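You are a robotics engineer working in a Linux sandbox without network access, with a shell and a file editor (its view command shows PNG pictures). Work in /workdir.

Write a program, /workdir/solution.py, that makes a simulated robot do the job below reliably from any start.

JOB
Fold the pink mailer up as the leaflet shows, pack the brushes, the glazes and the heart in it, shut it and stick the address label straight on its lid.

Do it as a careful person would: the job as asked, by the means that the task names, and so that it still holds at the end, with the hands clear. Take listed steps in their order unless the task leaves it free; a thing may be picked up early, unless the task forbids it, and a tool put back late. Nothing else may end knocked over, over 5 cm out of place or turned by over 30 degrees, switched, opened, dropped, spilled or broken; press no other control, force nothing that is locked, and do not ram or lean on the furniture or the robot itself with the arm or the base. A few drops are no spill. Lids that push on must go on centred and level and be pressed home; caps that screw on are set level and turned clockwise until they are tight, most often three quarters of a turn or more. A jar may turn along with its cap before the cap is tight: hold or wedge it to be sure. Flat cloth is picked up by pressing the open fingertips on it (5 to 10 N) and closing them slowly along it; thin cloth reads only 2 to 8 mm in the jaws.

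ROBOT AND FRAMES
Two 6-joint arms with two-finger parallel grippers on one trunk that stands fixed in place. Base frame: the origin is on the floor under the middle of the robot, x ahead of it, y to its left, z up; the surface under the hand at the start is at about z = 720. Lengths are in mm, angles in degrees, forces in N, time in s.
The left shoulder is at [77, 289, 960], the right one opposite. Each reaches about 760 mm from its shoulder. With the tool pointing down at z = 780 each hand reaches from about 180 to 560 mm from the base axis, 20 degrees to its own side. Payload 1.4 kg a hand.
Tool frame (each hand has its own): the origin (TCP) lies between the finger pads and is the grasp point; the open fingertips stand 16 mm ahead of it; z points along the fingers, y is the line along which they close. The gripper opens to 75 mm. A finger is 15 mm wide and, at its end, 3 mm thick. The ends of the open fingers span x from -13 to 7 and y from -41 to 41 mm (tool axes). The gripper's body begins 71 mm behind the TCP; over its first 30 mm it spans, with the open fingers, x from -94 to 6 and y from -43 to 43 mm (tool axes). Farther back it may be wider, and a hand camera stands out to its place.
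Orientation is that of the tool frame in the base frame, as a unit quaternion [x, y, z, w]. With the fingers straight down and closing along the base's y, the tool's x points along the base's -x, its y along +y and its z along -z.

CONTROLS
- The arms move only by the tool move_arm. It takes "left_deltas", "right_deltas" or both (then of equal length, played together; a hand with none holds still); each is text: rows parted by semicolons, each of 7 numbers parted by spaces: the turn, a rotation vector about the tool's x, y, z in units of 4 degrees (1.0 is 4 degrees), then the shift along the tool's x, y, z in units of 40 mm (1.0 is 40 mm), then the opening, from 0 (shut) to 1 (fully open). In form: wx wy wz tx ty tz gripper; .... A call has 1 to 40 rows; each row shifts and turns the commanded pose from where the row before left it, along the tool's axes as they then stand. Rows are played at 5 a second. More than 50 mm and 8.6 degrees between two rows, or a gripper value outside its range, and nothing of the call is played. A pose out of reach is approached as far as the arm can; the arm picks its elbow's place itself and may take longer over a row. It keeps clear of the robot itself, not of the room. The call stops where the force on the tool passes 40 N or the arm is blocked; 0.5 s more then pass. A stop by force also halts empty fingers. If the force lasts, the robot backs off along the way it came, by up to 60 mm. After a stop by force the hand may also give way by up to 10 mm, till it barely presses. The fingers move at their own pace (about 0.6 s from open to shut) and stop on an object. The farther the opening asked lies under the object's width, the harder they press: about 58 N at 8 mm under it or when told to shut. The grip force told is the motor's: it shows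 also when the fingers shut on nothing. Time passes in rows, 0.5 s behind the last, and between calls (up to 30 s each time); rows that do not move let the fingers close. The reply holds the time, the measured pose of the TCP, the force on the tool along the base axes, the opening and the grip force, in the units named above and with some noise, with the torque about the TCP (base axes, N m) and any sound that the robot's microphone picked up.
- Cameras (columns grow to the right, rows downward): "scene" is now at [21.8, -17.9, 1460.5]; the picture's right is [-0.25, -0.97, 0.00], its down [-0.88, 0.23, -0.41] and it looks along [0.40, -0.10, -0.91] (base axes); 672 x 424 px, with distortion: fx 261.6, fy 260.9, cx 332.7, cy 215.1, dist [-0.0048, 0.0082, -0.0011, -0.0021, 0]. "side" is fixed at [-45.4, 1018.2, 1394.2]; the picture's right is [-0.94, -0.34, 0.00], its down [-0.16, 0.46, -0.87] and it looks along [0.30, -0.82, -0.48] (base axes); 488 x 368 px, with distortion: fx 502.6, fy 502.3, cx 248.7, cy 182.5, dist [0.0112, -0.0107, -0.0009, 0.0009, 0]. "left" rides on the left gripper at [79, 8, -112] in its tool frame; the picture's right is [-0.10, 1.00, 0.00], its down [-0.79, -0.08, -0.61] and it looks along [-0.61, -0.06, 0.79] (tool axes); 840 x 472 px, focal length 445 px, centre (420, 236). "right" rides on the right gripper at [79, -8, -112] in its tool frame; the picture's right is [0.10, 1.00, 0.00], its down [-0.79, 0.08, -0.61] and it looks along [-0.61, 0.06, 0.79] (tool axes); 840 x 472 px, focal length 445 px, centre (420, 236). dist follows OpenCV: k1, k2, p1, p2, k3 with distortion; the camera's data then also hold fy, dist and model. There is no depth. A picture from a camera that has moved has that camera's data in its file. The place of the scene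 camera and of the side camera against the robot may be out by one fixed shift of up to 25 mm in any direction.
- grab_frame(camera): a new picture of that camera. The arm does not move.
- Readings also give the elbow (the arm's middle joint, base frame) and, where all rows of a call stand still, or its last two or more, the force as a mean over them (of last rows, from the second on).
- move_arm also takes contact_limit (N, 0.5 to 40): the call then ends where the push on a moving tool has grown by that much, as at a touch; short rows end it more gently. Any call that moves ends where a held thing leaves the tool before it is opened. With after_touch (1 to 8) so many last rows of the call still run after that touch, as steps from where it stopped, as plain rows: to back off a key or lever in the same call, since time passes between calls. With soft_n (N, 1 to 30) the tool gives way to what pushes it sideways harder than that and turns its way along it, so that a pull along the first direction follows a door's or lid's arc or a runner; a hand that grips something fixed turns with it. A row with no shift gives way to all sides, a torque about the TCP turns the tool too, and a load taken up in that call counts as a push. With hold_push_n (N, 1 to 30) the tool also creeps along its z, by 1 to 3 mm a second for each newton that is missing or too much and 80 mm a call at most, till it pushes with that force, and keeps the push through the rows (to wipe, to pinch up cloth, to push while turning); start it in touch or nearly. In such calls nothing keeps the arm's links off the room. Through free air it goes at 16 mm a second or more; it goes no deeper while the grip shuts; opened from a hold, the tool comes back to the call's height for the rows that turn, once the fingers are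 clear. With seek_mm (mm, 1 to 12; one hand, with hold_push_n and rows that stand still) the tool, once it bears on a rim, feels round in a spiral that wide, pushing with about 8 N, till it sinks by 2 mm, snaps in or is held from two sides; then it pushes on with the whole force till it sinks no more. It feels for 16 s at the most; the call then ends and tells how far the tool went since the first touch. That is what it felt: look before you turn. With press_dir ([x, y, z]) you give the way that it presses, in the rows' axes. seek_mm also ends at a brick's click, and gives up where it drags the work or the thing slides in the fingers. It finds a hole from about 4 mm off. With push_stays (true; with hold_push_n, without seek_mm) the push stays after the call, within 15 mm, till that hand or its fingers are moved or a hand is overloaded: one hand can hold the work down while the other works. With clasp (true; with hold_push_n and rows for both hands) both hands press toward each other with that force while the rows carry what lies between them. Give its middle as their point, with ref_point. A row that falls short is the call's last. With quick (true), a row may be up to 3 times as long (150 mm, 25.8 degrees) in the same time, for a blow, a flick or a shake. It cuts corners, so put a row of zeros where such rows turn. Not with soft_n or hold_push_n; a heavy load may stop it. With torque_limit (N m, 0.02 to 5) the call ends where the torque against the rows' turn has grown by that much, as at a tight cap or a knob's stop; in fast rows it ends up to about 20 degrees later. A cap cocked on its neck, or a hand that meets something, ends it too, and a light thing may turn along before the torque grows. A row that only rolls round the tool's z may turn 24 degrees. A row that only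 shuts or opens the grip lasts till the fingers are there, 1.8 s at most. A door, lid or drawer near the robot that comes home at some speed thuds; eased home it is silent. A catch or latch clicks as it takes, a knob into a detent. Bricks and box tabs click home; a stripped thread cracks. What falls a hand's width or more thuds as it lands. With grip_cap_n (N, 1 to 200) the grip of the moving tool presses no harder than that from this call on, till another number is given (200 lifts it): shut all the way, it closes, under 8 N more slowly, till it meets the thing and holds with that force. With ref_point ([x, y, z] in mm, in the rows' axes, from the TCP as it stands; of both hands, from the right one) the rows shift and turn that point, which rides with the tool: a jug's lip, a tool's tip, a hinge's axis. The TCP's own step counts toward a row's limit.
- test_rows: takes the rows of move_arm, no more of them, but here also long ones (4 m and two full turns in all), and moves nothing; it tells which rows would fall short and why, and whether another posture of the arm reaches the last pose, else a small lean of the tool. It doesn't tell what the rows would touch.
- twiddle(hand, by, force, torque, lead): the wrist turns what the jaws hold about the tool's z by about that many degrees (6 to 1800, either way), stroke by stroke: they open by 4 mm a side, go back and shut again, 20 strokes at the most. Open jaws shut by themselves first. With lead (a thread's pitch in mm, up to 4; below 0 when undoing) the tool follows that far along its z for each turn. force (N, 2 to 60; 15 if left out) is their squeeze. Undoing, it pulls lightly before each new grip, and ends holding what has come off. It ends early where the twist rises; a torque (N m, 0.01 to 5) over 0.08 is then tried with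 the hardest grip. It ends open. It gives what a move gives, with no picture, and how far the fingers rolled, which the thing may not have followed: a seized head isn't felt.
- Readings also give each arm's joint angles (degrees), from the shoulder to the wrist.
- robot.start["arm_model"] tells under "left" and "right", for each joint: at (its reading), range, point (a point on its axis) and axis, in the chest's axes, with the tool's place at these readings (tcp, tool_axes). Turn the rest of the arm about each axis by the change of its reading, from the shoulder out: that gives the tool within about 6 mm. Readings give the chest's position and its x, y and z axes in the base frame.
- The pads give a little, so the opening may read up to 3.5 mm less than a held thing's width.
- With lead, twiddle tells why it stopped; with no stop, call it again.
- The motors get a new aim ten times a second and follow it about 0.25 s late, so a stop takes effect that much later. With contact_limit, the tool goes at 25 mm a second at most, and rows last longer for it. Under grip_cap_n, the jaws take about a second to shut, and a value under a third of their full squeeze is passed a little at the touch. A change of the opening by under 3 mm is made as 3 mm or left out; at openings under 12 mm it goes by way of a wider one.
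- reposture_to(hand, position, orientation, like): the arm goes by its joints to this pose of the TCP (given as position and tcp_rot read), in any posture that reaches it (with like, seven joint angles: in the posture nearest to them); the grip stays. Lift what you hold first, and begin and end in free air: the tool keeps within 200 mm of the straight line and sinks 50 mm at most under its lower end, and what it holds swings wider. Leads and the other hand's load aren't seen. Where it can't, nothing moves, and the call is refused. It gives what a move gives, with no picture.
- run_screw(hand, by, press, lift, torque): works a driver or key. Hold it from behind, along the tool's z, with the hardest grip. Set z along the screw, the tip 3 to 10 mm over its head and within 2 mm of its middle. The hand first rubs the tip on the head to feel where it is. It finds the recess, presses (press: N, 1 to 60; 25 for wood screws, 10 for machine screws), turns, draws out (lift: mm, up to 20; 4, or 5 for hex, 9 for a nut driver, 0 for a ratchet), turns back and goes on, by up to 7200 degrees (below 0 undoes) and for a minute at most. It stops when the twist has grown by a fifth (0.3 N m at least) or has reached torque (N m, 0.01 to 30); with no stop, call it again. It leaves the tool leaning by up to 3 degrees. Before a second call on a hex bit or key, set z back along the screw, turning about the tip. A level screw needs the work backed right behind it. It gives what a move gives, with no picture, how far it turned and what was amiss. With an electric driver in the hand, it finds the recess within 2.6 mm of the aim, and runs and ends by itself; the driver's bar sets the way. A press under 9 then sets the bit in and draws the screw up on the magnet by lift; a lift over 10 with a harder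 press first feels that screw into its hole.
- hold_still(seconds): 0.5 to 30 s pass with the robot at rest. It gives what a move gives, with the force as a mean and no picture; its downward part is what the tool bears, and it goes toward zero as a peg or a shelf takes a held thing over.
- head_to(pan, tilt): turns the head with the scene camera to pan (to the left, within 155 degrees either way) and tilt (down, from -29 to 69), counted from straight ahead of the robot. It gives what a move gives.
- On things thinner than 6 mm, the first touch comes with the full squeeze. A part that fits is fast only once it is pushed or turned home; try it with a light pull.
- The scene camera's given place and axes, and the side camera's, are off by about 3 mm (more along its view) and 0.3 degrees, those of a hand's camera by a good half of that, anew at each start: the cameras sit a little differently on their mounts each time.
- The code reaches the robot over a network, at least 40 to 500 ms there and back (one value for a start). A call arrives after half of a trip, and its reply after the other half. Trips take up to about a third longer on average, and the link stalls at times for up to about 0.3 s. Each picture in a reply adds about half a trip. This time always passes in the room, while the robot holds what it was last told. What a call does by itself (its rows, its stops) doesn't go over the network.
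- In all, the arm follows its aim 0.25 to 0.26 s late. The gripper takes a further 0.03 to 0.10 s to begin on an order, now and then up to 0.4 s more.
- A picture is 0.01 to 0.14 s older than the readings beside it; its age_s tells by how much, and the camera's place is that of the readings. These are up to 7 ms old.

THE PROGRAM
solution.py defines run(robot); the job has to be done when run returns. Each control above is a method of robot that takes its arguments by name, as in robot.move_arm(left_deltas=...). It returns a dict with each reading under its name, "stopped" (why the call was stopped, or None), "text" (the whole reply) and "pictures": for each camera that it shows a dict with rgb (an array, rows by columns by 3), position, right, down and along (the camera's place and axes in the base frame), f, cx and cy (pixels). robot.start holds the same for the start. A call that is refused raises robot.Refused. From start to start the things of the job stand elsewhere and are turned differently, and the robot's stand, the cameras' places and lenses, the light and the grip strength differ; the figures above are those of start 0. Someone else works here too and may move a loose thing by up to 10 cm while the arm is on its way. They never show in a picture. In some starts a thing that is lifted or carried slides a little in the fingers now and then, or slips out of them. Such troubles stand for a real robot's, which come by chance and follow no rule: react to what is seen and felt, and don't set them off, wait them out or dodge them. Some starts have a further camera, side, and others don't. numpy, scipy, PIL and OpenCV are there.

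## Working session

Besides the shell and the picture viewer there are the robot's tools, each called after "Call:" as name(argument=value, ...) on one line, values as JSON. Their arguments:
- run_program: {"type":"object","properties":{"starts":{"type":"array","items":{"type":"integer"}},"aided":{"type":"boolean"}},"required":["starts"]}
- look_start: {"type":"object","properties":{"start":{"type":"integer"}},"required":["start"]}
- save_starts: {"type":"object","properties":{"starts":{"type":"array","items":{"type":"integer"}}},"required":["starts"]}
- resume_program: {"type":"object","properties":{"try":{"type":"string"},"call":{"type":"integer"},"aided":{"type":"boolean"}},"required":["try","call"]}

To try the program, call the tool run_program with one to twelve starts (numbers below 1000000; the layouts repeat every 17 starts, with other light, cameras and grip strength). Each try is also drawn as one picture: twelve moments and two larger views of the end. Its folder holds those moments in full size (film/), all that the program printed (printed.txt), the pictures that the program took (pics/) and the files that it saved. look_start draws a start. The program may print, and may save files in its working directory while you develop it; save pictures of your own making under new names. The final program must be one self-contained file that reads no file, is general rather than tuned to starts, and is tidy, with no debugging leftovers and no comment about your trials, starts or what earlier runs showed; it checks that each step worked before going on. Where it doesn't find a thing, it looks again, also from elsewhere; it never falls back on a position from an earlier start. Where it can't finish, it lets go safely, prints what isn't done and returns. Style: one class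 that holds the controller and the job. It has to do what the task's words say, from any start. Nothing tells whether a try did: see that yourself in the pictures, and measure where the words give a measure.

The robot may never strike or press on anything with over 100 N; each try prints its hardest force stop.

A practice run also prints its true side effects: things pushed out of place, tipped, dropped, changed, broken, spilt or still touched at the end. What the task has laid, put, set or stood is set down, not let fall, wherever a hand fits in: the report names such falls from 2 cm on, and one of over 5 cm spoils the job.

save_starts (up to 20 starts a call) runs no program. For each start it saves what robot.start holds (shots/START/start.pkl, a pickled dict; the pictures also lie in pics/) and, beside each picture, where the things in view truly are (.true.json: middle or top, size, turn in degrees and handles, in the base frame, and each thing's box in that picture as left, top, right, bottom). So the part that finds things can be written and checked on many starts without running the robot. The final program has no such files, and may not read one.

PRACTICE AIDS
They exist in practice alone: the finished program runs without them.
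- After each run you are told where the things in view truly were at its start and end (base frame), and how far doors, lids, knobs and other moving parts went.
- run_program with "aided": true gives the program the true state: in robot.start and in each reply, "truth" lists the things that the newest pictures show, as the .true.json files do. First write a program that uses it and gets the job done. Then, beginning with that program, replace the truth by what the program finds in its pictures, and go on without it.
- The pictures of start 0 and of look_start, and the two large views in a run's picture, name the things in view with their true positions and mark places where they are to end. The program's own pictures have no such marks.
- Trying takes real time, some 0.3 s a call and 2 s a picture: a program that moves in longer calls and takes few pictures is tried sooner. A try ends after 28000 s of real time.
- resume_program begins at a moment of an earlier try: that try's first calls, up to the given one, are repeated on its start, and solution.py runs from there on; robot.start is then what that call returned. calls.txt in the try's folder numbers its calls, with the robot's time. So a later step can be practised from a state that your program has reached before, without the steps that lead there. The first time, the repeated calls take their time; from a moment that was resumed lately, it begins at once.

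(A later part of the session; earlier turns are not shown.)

View /tmp/m0.png

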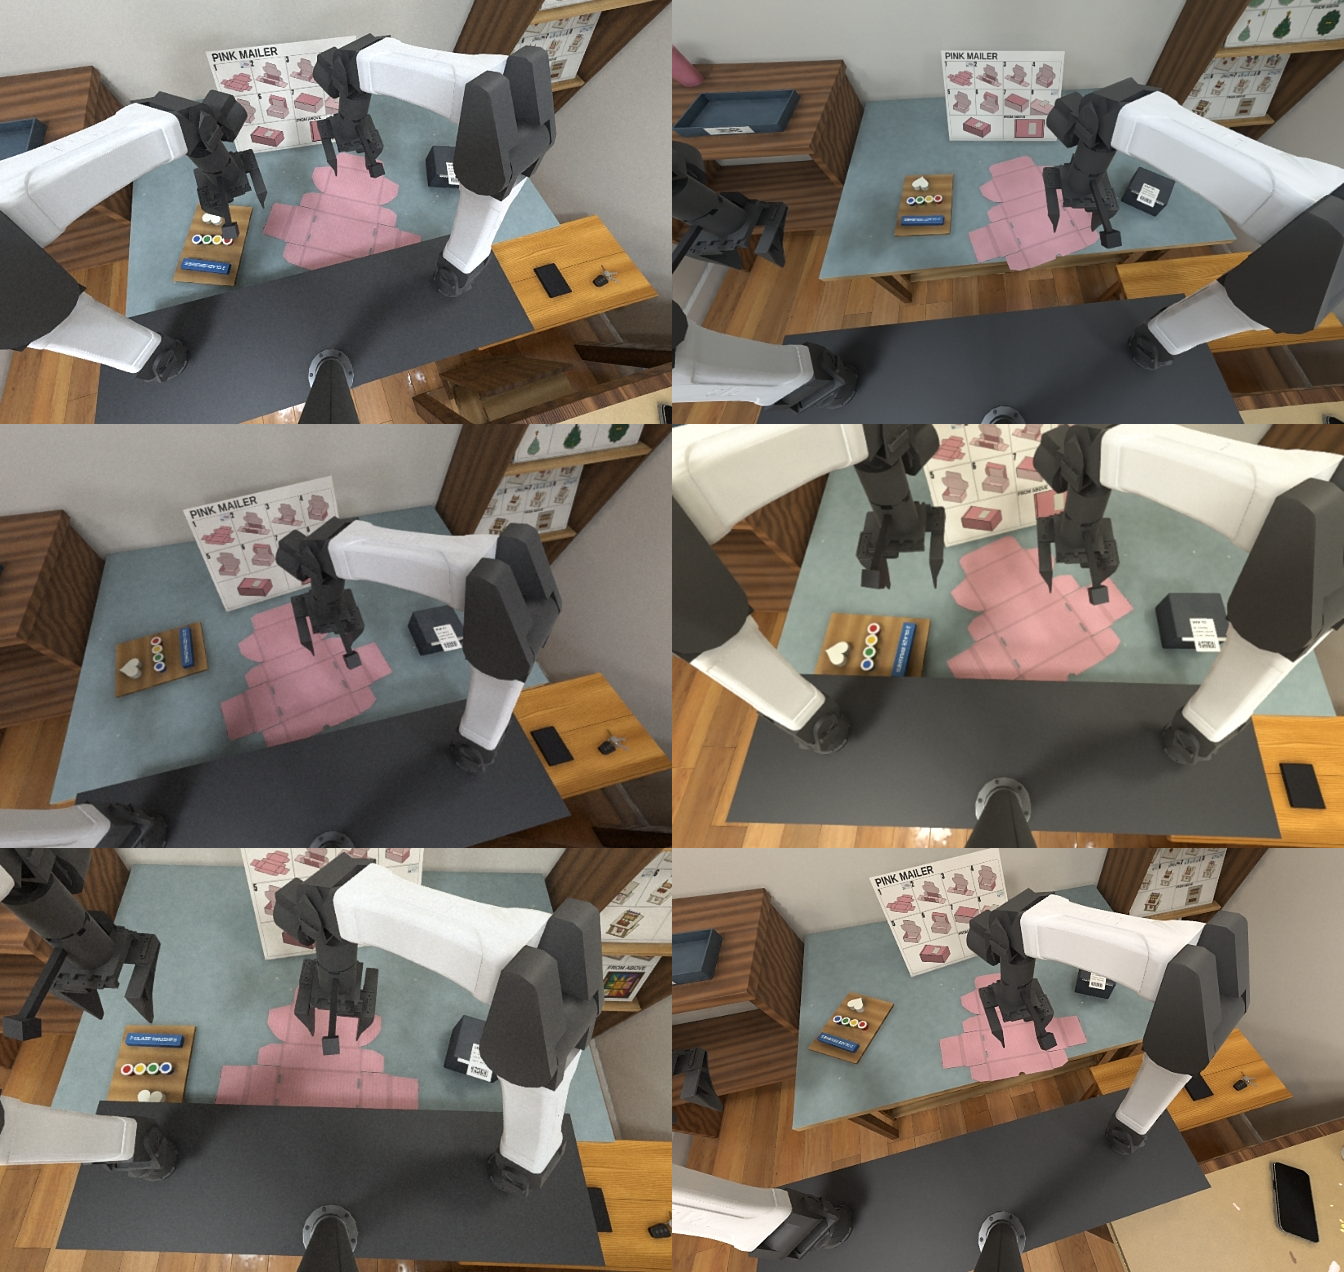

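View /tmp/m1.png

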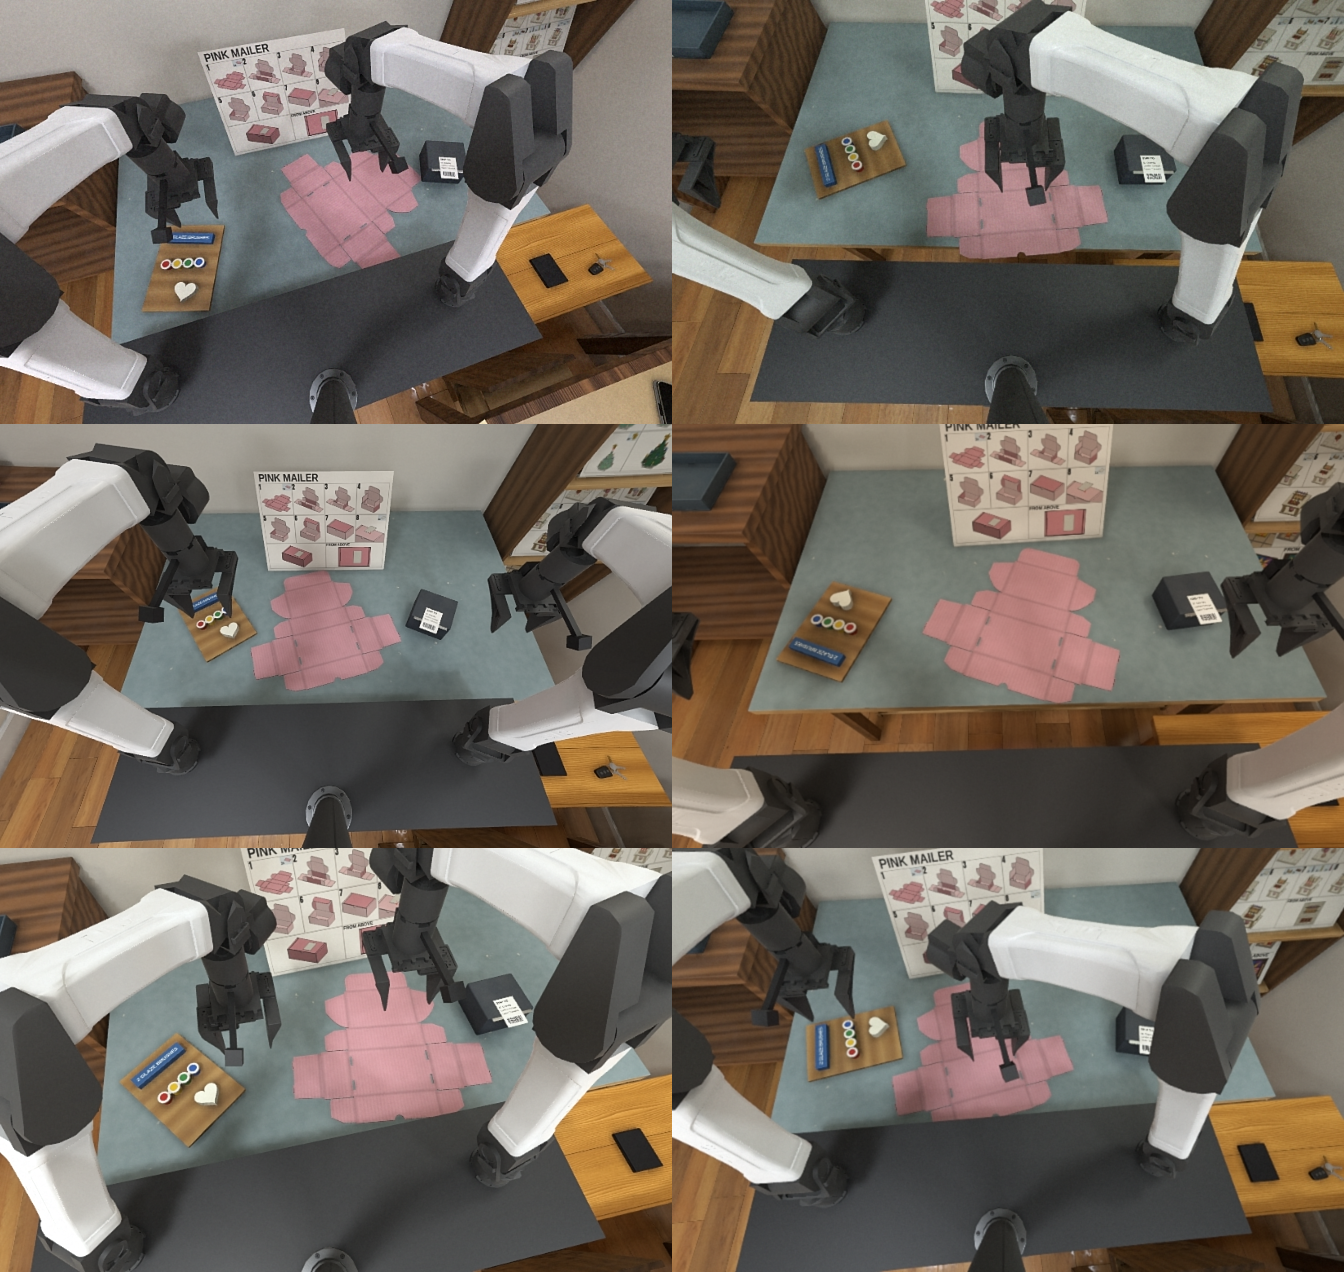

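View /tmp/m2.png

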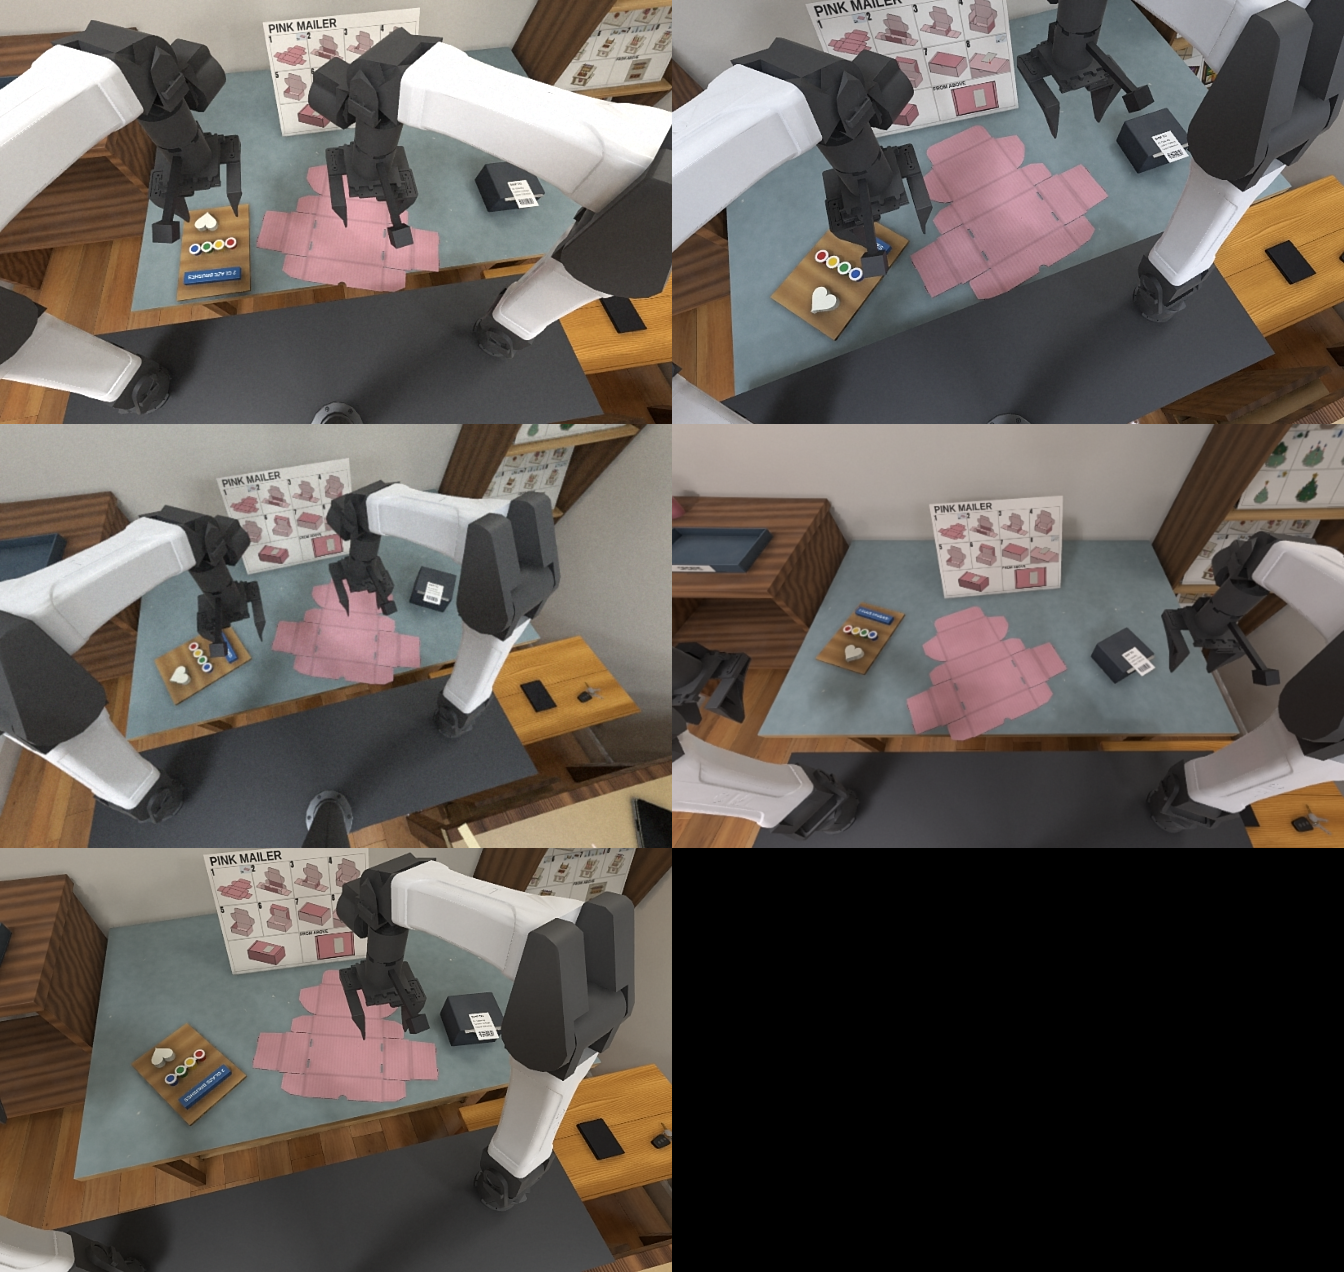

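```bash
cd /workdir; cat > solution.py <<'EOF'
import numpy as np, pickle, json
from scipy.spatial.transform import Rotation as Rot
def rows_to(p0,R0,p1,R1,g,step=35,dang=7):
    n=int(max(1,np.ceil(np.linalg.norm(p1-p0)/step),np.ceil(np.degrees((R0.inv()*R1).magnitude())/dang)))
    w=(R0.inv()*R1).as_rotvec()/n
    out=[];R=R0
    for i in range(n):
        t=R.inv().apply((p1-p0)/n)
        out.append(' '.join('%.5f'%v for v in [*(np.degrees(w)/4),*(t/40),g]))
        R=R*Rot.from_rotvec(w)
    return out
DOWN=Rot.from_quat([0,1,0,0])
def run(robot):
    r=robot.start
    print([k for k in dir(robot) if not k.startswith('_')])
    cmd={h:(np.array(r[h+'_position']),Rot.from_quat(r[h+'_tcp_rot'])) for h in('left','right')}
    T={}
    def note(r):
        for t in r.get('truth',[]) if isinstance(r.get('truth'),list) else []: T[t['name']]=t
    def go(h,p,R,g=1):
        p=np.array(p,float)
        rows=rows_to(*cmd[h],p,R,g)
        r=robot.move_arm(**{h+'_deltas':'; '.join(rows)})
        cmd[h]=(p,R)
        print('GO',h,p,len(rows),'->',r[h+'_position'],np.degrees((R.inv()*Rot.from_quat(r[h+'_tcp_rot'])).as_rotvec()).round(1),r[h+'_contact_force'],r['time'],r['stopped'],list(r.get('pictures',{})))
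        note(r)
        return r
    print(type(r.get('truth')))
    r=go('right',[520,-50,930],Rot.from_euler('y',-30,degrees=True)*DOWN)
    print(r['text']); print(r.keys())
    r=robot.grab_frame(camera='right');note(r); print(r.keys(),r['text'])
    for p,a in [([600,-120,930],-35),([600,20,930],-35),([620,-120,990],-50),([620,20,990],-50),([620,-50,870],-40)]:
        go('right',p,Rot.from_euler('y',a,degrees=True)*DOWN)
        r=robot.grab_frame(camera='right');note(r)
    for p,a in [([480,-50,950],0),([420,-50,950],15),([400,-150,900],15),([400,50,900],15),([430,-460,900],0),([380,-470,860],-20)]:
        go('right',p,Rot.from_euler('y',a,degrees=True)*DOWN)
        r=robot.grab_frame(camera='right');note(r)
    go('left',[480,380,880],DOWN)
    r=robot.grab_frame(camera='left');note(r)
    r=robot.grab_frame(camera='scene');note(r)
    for t in T.values(): print(json.dumps(t))
EOF
```

```text
(no output)
```

Call:
run_program(starts=[9], aided=true)

```text
start 9: the program ran to its end; ended at 39 s after 27 calls; force stops 0; side effects: none; picture: runs/002_start9/film.png
truly, at the start (base frame, mm): pink mailer middle [439.0, -50.0, 721.0], turned -110.0 degrees; brushes middle [416.0, 414.0, 738.0], turned 68.0 degrees; pink mailer inside top [443.0, -51.0, 723.0], turned -110.0 degrees; glazes middle [486.0, 389.0, 739.0], turned 73.0 degrees; heart middle [564.0, 382.0, 738.0], turned 64.0 degrees; address label middle [475.0, -467.0, 795.0], turned -83.0 degrees; pink mailer right inner wall middle [371.0, -237.0, 721.0], turned to 0.0 degrees (shut 90.0, open 0.0); label feeder middle [519.0, -462.0, 757.0], turned -83.0 degrees; pink mailer right wall top middle [382.0, -205.0, 721.0], turned to -0.0 degrees (shut 90.0, open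 0.0); pink mailer right outer wall middle [394.0, -172.0, 721.0], turned to -0.0 degrees (shut 90.0, open 0.0); goods board middle [486.0, 389.0, 725.0], turned 70.0 degrees; pink mailer right front ear middle [314.0, -133.0, 721.0], turned to -0.0 degrees (shut 90.0, open 0.0); pink mailer right back ear middle [481.0, -195.0, 721.0], turned to 0.0 degrees (shut 90.0, open 0.0); pink mailer right lid wing middle [570.0, -216.0, 721.0], turned to 0.0 degrees (shut 90.0, open 0.0)
truly, at the end (base frame, mm): pink mailer middle [439.0, -50.0, 721.0], turned -110.0 degrees; brushes middle [416.0, 414.0, 738.0], turned 68.0 degrees; pink mailer inside top [443.0, -51.0, 723.0], turned -110.0 degrees; glazes middle [486.0, 389.0, 739.0], turned 73.0 degrees; heart middle [564.0, 382.0, 738.0], turned 64.0 degrees; address label middle [475.0, -467.0, 795.0], turned -83.0 degrees; label feeder middle [519.0, -462.0, 757.0], turned -83.0 degrees; goods board middle [486.0, 389.0, 725.0], turned 70.0 degrees; pink mailer left inner wall middle [508.0, 137.0, 721.0], turned to 0.0 degrees (shut 90.0, open 0.0); pink mailer left wall top middle [496.0, 105.0, 721.0], turned to -0.0 degrees (shut 90.0, open 0.0); pink mailer left front ear middle [397.0, 94.0, 721.0], turned to -0.0 degrees (shut 90.0, open 0.0); pink mailer left outer wall middle [484.0, 72.0, 721.0], turned to -0.0 degrees (shut 90.0, open 0.0); pink mailer right inner wall middle [371.0, -237.0, 721.0], turned to 0.0 degrees (shut 90.0, open 0.0); pink mailer right lid wing middle [570.0, -216.0, 721.0], turned to 0.0 degrees (shut 90.0, open 0.0); pink mailer right back ear middle [481.0, -195.0, 721.0], turned to 0.0 degrees (shut 90.0, open 0.0); pink mailer right wall top middle [382.0, -205.0, 721.0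], turned to -0.0 degrees (shut 90.0, open 0.0)
truly, parts that move: pink mailer right inner wall turns from 90 (shut) to 0 (open) degrees: 0 at the start, 0 to 0 on the way, 0 at the end; pink mailer right wall top turns from 90 (shut) to 0 (open) degrees: -0 at the start, -0 to -0 on the way, -0 at the end; pink mailer right outer wall turns from 90 (shut) to 0 (open) degrees: -0 at the start, -0 to -0 on the way, -0 at the end; pink mailer right front ear turns from 90 (shut) to 0 (open) degrees: -0 at the start, -0 to -0 on the way, -0 at the end; pink mailer right back ear turns from 90 (shut) to 0 (open) degrees: 0 at the start, 0 to 0 on the way, 0 at the end; pink mailer right lid wing turns from 90 (shut) to 0 (open) degrees: 0 at the start, 0 to 0 on the way, 0 at the end; pink mailer back wall turns from 90 (shut) to 0 (open) degrees: -0 at the start, -0 to -0 on the way, -0 at the end; pink mailer left back ear turns from 90 (shut) to 0 (open) degrees: 0 at the start, 0 to 0 on the way, 0 at the end
tre": [496.0, 105.0, 721.0], "moves": "turns", "axis": [0.94, -0.34, 0.0], "pivot": [495.0, 101.0, 721.0], "now": -0.0, "shut_open": [90.0, 0.0]}
{"name": "pink mailer right lid wing", "centre": [570.0, -216.0, 721.0], "handles": [[574.0, -241.0, 721.0]], "moves": "turns", "axis": [-0.94, 0.34, 0.0], "pivot": [576.0, -193.0, 721.0], "now": 0.0, "shut_open": [90.0, 0.0]}
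{"name": "pink mailer front wall", "centre": [355.0, -19.0, 721.0], "moves": "turns", "axis": [0.34, 0.94, 0.0], "pivot": [384.0, -30.0, 721.0], "now": 0.0, "shut_open": [90.0, 0.0]}
{"name": "pink mailer right outer wall", "centre": [394.0, -172.0, 721.0], "moves": "turns", "axis": [-0.94, 0.34, 0.0], "pivot": [405.0, -142.0, 721.0], "now": -0.0, "shut_open": [90.0, 0.0]}
{"name": "pink mailer tuck flap", "centre": [688.0, -141.0, 721.0], "handles": [[707.0, -148.0, 721.0]], "moves": "turns", "axis": [-0.34, -0.94, 0.0], "pivot": [661.0, -132.0, 721.0], "now": 0.0, "shut_open": [90.0, 0.0]}
{"name": "mailer leaflet", "centre": [856.0, -84.0, 853.0], "size": [420.0, 193.0, 265.0], "yaw": -87.0, "tilt": 0, "foot_top_z": [720.0, 985.0]}
{"name": "pink mailer right wall top", "centre": [382.0, -205.0, 721.0], "moves": "turns", "axis": [-0.94, 0.34, 0.0], "pivot": [384.0, -201.0, 721.0], "now": -0.0, "shut_open": [90.0, 0.0]}
{"name": "pink mailer right inner wall", "centre": [371.0, -237.0, 721.0], "handles": [[363.0, -259.0, 721.0]], "moves": "turns", "axis": [-0.94, 0.34, 0.0], "pivot": [381.0, -208.0, 721.0], "now": 0.0, "shut_open": [90.0, 0.0]}
{"name": "pink mailer right front ear", "centre": [314.0, -133.0, 721.0], "handles": [[310.0, -154.0, 721.0]], "moves": "turns", "axis": [-0.94, 0.34, 0.0], "pivot": [321.0, -108.0, 721.0], "now": -0.0, "shut_open": [90.0, 0.0]}
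{"name": "label feeder", "centre": [519.0, -462.0, 757.0], "size": [120.0, 118.0, 75.0], "yaw": -83.0, "tilt": 0, "foot_top_z": [720.0, 795.0]}
{"name": "pink mailer left front ear", "centre": [397.0, 94.0, 721.0], "handles": [[408.0, 113.0, 721.0]], "moves": "turns", "axis": [0.94, -0.34, 0.0], "pivot": [386.0, 70.0, 721.0], "now": -0.0, "shut_open": [90.0, 0.0]}
{"name": "goods board", "centre": [486.0, 389.0, 725.0], "size": [170.0, 240.0, 10.0], "yaw": 70.0, "tilt": 0, "foot_top_z": [720.0, 730.0]}
{"name": "pink mailer left inner wall", "centre": [508.0, 137.0, 721.0], "handles": [[516.0, 159.0, 721.0]], "moves": "turns", "axis": [0.94, -0.34, 0.0], "pivot": [497.0, 108.0, 721.0], "now": 0.0, "shut_open": [90.0, 0.0]}
```

```bash
cd /workdir; ls runs/* runs/002_start9/pics; cat runs/002_start9/printed.txt; cat runs/002_start9/calls.txt
```

```text
runs/002_start9:
calls.txt
film
film.png
pics
printed.txt
solution.py

runs/002_start9/pics:
000_left.json
000_left.png
000_right.json
000_right.png
000_scene.json
000_scene.png
000_side.json
000_side.png
002_right.json
002_right.png
005_right.json
005_right.png
007_right.json
007_right.png
009_right.json
009_right.png
012_right.json
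012_right.png
014_right.json
014_right.png
017_right.json
017_right.png
019_right.json
019_right.png
022_right.json
022_right.png
024_right.json
024_right.png
027_right.json
027_right.png
029_right.json
029_right.png
032_left.json
032_left.png
033_scene.json
033_scene.png
['Refused', 'start']
<class 'list'>
GO right [520. -50. 930.] 13 -> [520.1, -50.2, 933.9] [-0.6 -0.5 -0.1] [-4.6, -2.7, -1.6] 3.4 None []
time: 3.4
left_position: [233.0, 499.5, 968.1]
left_tcp_rot: [0.0, 1.0, 0.005, -0.002]
left_contact_force: [-0.5, 1.1, -0.1]
left_torque: [0.05, -0.01, 0.02]
left_opening: 75.0
left_finger_force: 0.1
left_joint angles: [-42.3, 4.8, 0.0, 102.4, 72.6, 90.6, -42.2]
left_elbow: [90.9, 328.1, 1222.9]
right_position: [520.1, -50.2, 933.9]
right_tcp_rot: [-0.002, 0.965, 0.005, 0.263]
right_contact_force: [-4.6, -2.7, -1.6]
right_torque: [0.02, 0.02, 0.01]
right_opening: 75.0
right_finger_force: 0.2
right_joint angles: [31.0, 42.0, 0.0, 59.6, 51.3, 104.6, 27.2]
right_elbow: [229.1, -199.0, 1155.7]
right joints allow a turn about the tool's z of: [90.0, -150.0]
chest position: [0.0, 0.1, 960.0]
chest axes: [[1.0, 0.0, 0.0], [0.0, 1.0, 0.0], [0.0, 0.0, 1.0]]
head pan, tilt: [-1.5, 60.8]
dict_keys(['stopped', 'text', 'time', 'left_position', 'left_tcp_rot', 'left_contact_force', 'left_torque', 'left_opening', 'left_finger_force', 'left_joint angles', 'left_elbow', 'right_position', 'right_tcp_rot', 'right_contact_force', 'right_torque', 'right_opening', 'right_finger_force', 'right_joint angles', 'right_elbow', "right joints allow a turn about the tool's z of", 'chest position', 'chest axes', 'head pan, tilt', 'truth', 'pictures'])
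dict_keys(['stopped', 'text', 'taken', 'truth', 'pictures']) taken
GO right [ 600. -120.  930.] 4 -> [599.2, -118.2, 934.7] [-0.  -0.6  0.4] [-1.3, -0.5, -0.2] 6.0 None []
GO right [600.  20. 930.] 4 -> [598.6, -56.1, 932.0] [-0.7 -0.2 -0.3] [1.1, -0.7, -0.9] 8.2 None []
GO right [ 620. -120.  990.] 5 -> [617.0, -197.8, 979.9] [0.6 1.2 0.1] [-0.5, 0.3, -0.1] 10.9 None []
GO right [620.  20. 990.] 4 -> [619.0, -56.5, 995.8] [-0.3 -0.6  0.1] [-5.2, -3.2, -2.3] 13.4 None []
GO right [620. -50. 870.] 4 -> [621.9, -125.5, 879.3] [-0.1 -1.3  0.3] [-0.5, 0.2, 1.2] 15.9 None []
GO right [480. -50. 950.] 6 -> [521.9, -122.8, 934.2] [ -1.3 -12.3  -0.6] [-2.5, -1.1, -1.6] 18.7 None []
GO right [420. -50. 950.] 3 -> [498.7, -126.6, 919.1] [ -0.6 -21.1   0. ] [3.0, 0.8, -0.4] 20.8 None []
GO right [ 400. -150.  900.] 4 -> [481.1, -227.6, 866.0] [  0.5 -18.   -0.1] [4.1, 0.0, 0.3] 23.4 None []
GO right [400.  50. 900.] 6 -> [497.3, -42.4, 877.0] [ -2.7 -23.1  -0.6] [-1.6, 0.1, 0.1] 26.5 None []
GO right [ 430. -460.  900.] 15 -> [509.4, -558.9, 883.6] [  0.1 -19.6   0.5] [-4.2, 2.6, -1.1] 31.2 None []
GO right [ 380. -470.  860.] 3 -> [476.5, -568.1, 821.6] [ -0.5 -18.4   0.2] [2.9, -1.5, -0.8] 33.6 None []
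GO left [480. 380. 880.] 9 -> [479.0, 381.6, 882.6] [-0.1 -0.7  0. ] [-4.9, 0.1, 0.0] 37.2 None []
{"name": "pink mailer", "centre": [439.0, -50.0, 721.0], "size": [196.0, 118.0, 3.0], "yaw": -110.0, "tilt": 0, "foot_top_z": [720.0, 723.0]}
{"name": "brushes", "centre": [416.0, 414.0, 738.0], "size": [130.0, 28.0, 16.0], "yaw": 68.0, "tilt": 0, "foot_top_z": [730.0, 746.0]}
{"name": "pink mailer inside", "top": [443.0, -51.0, 723.0], "size": [152.0, 91.0], "yaw": -110.0}
{"name": "glazes", "centre": [486.0, 389.0, 739.0], "size": [112.0, 26.0, 18.0], "yaw": 73.0, "tilt": 0, "foot_top_z": [730.0, 748.0]}
{"name": "heart", "centre": [564.0, 382.0, 738.0], "size": [54.0, 49.0, 17.0], "yaw": 64.0, "tilt": 0, "foot_top_z": [730.0, 747.0]}
{"name": "address label", "centre": [475.0, -467.0, 795.0], "size": [50.0, 76.0, 0.0], "yaw": -83.0, "tilt": 0, "foot_top_z": [795.0, 796.0]}
{"name": "pink mailer back wall", "centre": [524.0, -81.0, 721.0], "moves": "turns", "axis": [-0.34, -0.94, 0.0], "pivot": [495.0, -70.0, 721.0], "now": -0.0, "shut_open": [90.0, 0.0]}
{"name": "pink mailer left back ear", "centre": [565.0, 33.0, 721.0], "handles": [[568.0, 54.0, 721.0]], "moves": "turns", "axis": [0.94, -0.34, 0.0], "pivot": [558.0, 8.0, 721.0], "now": 0.0, "shut_open": [90.0, 0.0]}
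{"name": "pink mailer lid", "centre": [608.0, -112.0, 721.0], "moves": "turns", "axis": [-0.34, -0.94, 0.0], "pivot": [554.0, -92.0, 721.0], "now": 0.0, "shut_open": [90.0, 0.0]}
{"name": "pink mailer left outer wall", "centre": [484.0, 72.0, 721.0], "moves": "turns", "axis": [0.94, -0.34, 0.0], "pivot": [473.0, 42.0, 721.0], "now": -0.0, "shut_open": [90.0, 0.0]}
{"name": "pink mailer left lid wing", "centre": [646.0, -9.0, 721.0], "handles": [[666.0, 8.0, 721.0]], "moves": "turns", "axis": [0.94, -0.34, 0.0], "pivot": [636.0, -30.0, 721.0], "now": 0.0, "shut_open": [90.0, 0.0]}
{"name": "pink mailer right back ear", "centre": [481.0, -195.0, 721.0], "handles": [[470.0, -213.0, 721.0]], "moves": "turns", "axis": [-0.94, 0.34, 0.0], "pivot": [492.0, -171.0, 721.0], "now": 0.0, "shut_open": [90.0, 0.0]}
{"name": "pink mailer left wall top", "centre": [496.0, 105.0, 721.0], "moves": "turns", "axis": [0.94, -0.34, 0.0], "pivot": [495.0, 101.0, 721.0], "now": -0.0, "shut_open": [90.0, 0.0]}
{"name": "pink mailer right lid wing", "centre": [570.0, -216.0, 721.0], "handles": [[574.0, -241.0, 721.0]], "moves": "turns", "axis": [-0.94, 0.34, 0.0], "pivot": [576.0, -193.0, 721.0], "now": 0.0, "shut_open": [90.0, 0.0]}
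{"name": "pink mailer front wall", "centre": [355.0, -19.0, 721.0], "moves": "turns", "axis": [0.34, 0.94, 0.0], "pivot": [384.0, -30.0, 721.0], "now": 0.0, "shut_open": [90.0, 0.0]}
{"name": "pink mailer right outer wall", "centre": [394.0, -172.0, 721.0], "moves": "turns", "axis": [-0.94, 0.34, 0.0], "pivot": [405.0, -142.0, 721.0], "now": -0.0, "shut_open": [90.0, 0.0]}
{"name": "pink mailer tuck flap", "centre": [688.0, -141.0, 721.0], "handles": [[707.0, -148.0, 721.0]], "moves": "turns", "axis": [-0.34, -0.94, 0.0], "pivot": [661.0, -132.0, 721.0], "now": 0.0, "shut_open": [90.0, 0.0]}
{"name": "mailer leaflet", "centre": [856.0, -84.0, 853.0], "size": [420.0, 193.0, 265.0], "yaw": -87.0, "tilt": 0, "foot_top_z": [720.0, 985.0]}
{"name": "pink mailer right wall top", "centre": [382.0, -205.0, 721.0], "moves": "turns", "axis": [-0.94, 0.34, 0.0], "pivot": [384.0, -201.0, 721.0], "now": -0.0, "shut_open": [90.0, 0.0]}
{"name": "pink mailer right inner wall", "centre": [371.0, -237.0, 721.0], "handles": [[363.0, -259.0, 721.0]], "moves": "turns", "axis": [-0.94, 0.34, 0.0], "pivot": [381.0, -208.0, 721.0], "now": 0.0, "shut_open": [90.0, 0.0]}
{"name": "pink mailer right front ear", "centre": [314.0, -133.0, 721.0], "handles": [[310.0, -154.0, 721.0]], "moves": "turns", "axis": [-0.94, 0.34, 0.0], "pivot": [321.0, -108.0, 721.0], "now": -0.0, "shut_open": [90.0, 0.0]}
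{"name": "label feeder", "centre": [519.0, -462.0, 757.0], "size": [120.0, 118.0, 75.0], "yaw": -83.0, "tilt": 0, "foot_top_z": [720.0, 795.0]}
{"name": "pink mailer left front ear", "centre": [397.0, 94.0, 721.0], "handles": [[408.0, 113.0, 721.0]], "moves": "turns", "axis": [0.94, -0.34, 0.0], "pivot": [386.0, 70.0, 721.0], "now": -0.0, "shut_open": [90.0, 0.0]}
{"name": "goods board", "centre": [486.0, 389.0, 725.0], "size": [170.0, 240.0, 10.0], "yaw": 70.0, "tilt": 0, "foot_top_z": [720.0, 730.0]}
{"name": "pink mailer left inner wall", "centre": [508.0, 137.0, 721.0], "handles": [[516.0, 159.0, 721.0]], "moves": "turns", "axis": [0.94, -0.34, 0.0], "pivot": [497.0, 108.0, 721.0], "now": 0.0, "shut_open": [90.0, 0.0]}
1 3.4 s move_arm
2 3.9 s grab_frame
3 6.0 s move_arm
4 6.5 s grab_frame
5 8.2 s move_arm
6 8.7 s grab_frame
7 10.9 s move_arm
8 11.4 s grab_frame
9 13.4 s move_arm
10 13.9 s grab_frame
11 15.9 s move_arm
12 16.4 s grab_frame
13 18.7 s move_arm
14 19.2 s grab_frame
15 20.8 s move_arm
16 21.4 s grab_frame
17 23.4 s move_arm
18 23.9 s grab_frame
19 26.5 s move_arm
20 27.0 s grab_frame
21 31.2 s move_arm
22 31.7 s grab_frame
23 33.6 s move_arm
24 34.1 s grab_frame
25 37.2 s move_arm
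26 37.6 s grab_frame
27 38.3 s grab_frame
```

View /workdir/runs/002_start9/film.png

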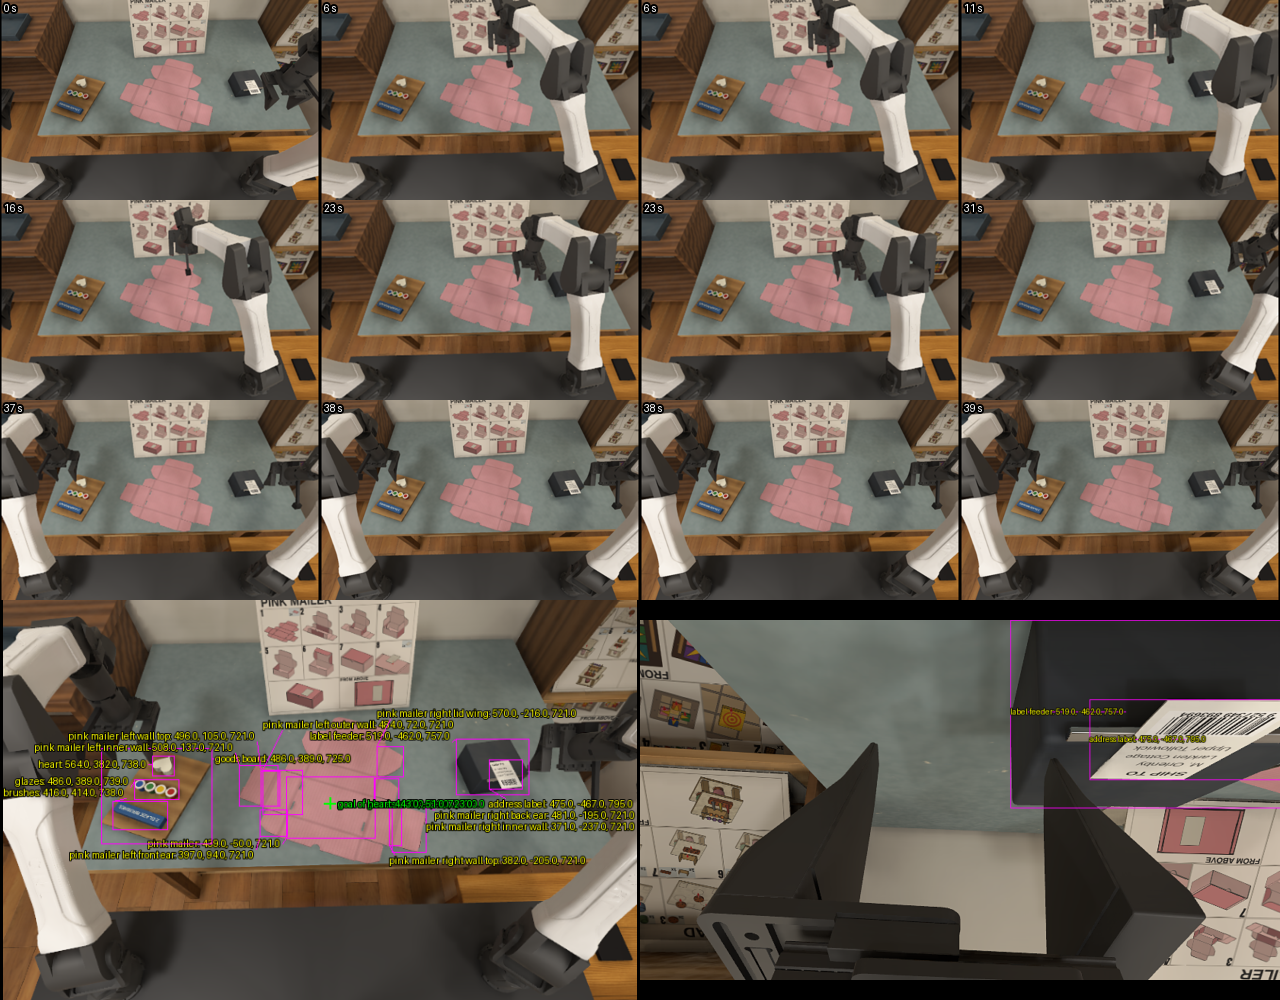

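```bash
cd /workdir/runs/002_start9/pics; python3 -c "
import cv2,numpy as np
fs=['002','005','007','009','012','014']
ims=[cv2.rotate(cv2.imread(f+'_right.png'),cv2.ROTATE_180) for f in fs]
cv2.imwrite('/tmp/a.png',np.vstack([np.hstack(ims[0:2]),np.hstack(ims[2:4]),np.hstack(ims[4:6])]))
fs=['017_right','019_right','022_right','024_right','027_right','032_left']
ims=[cv2.rotate(cv2.imread(f+'.png'),cv2.ROTATE_180) for f in fs]
cv2.imwrite('/tmp/b.png',np.vstack([np.hstack(ims[0:2]),np.hstack(ims[2:4]),np.hstack(ims[4:6])]))
"
```

```text
(no output)
```

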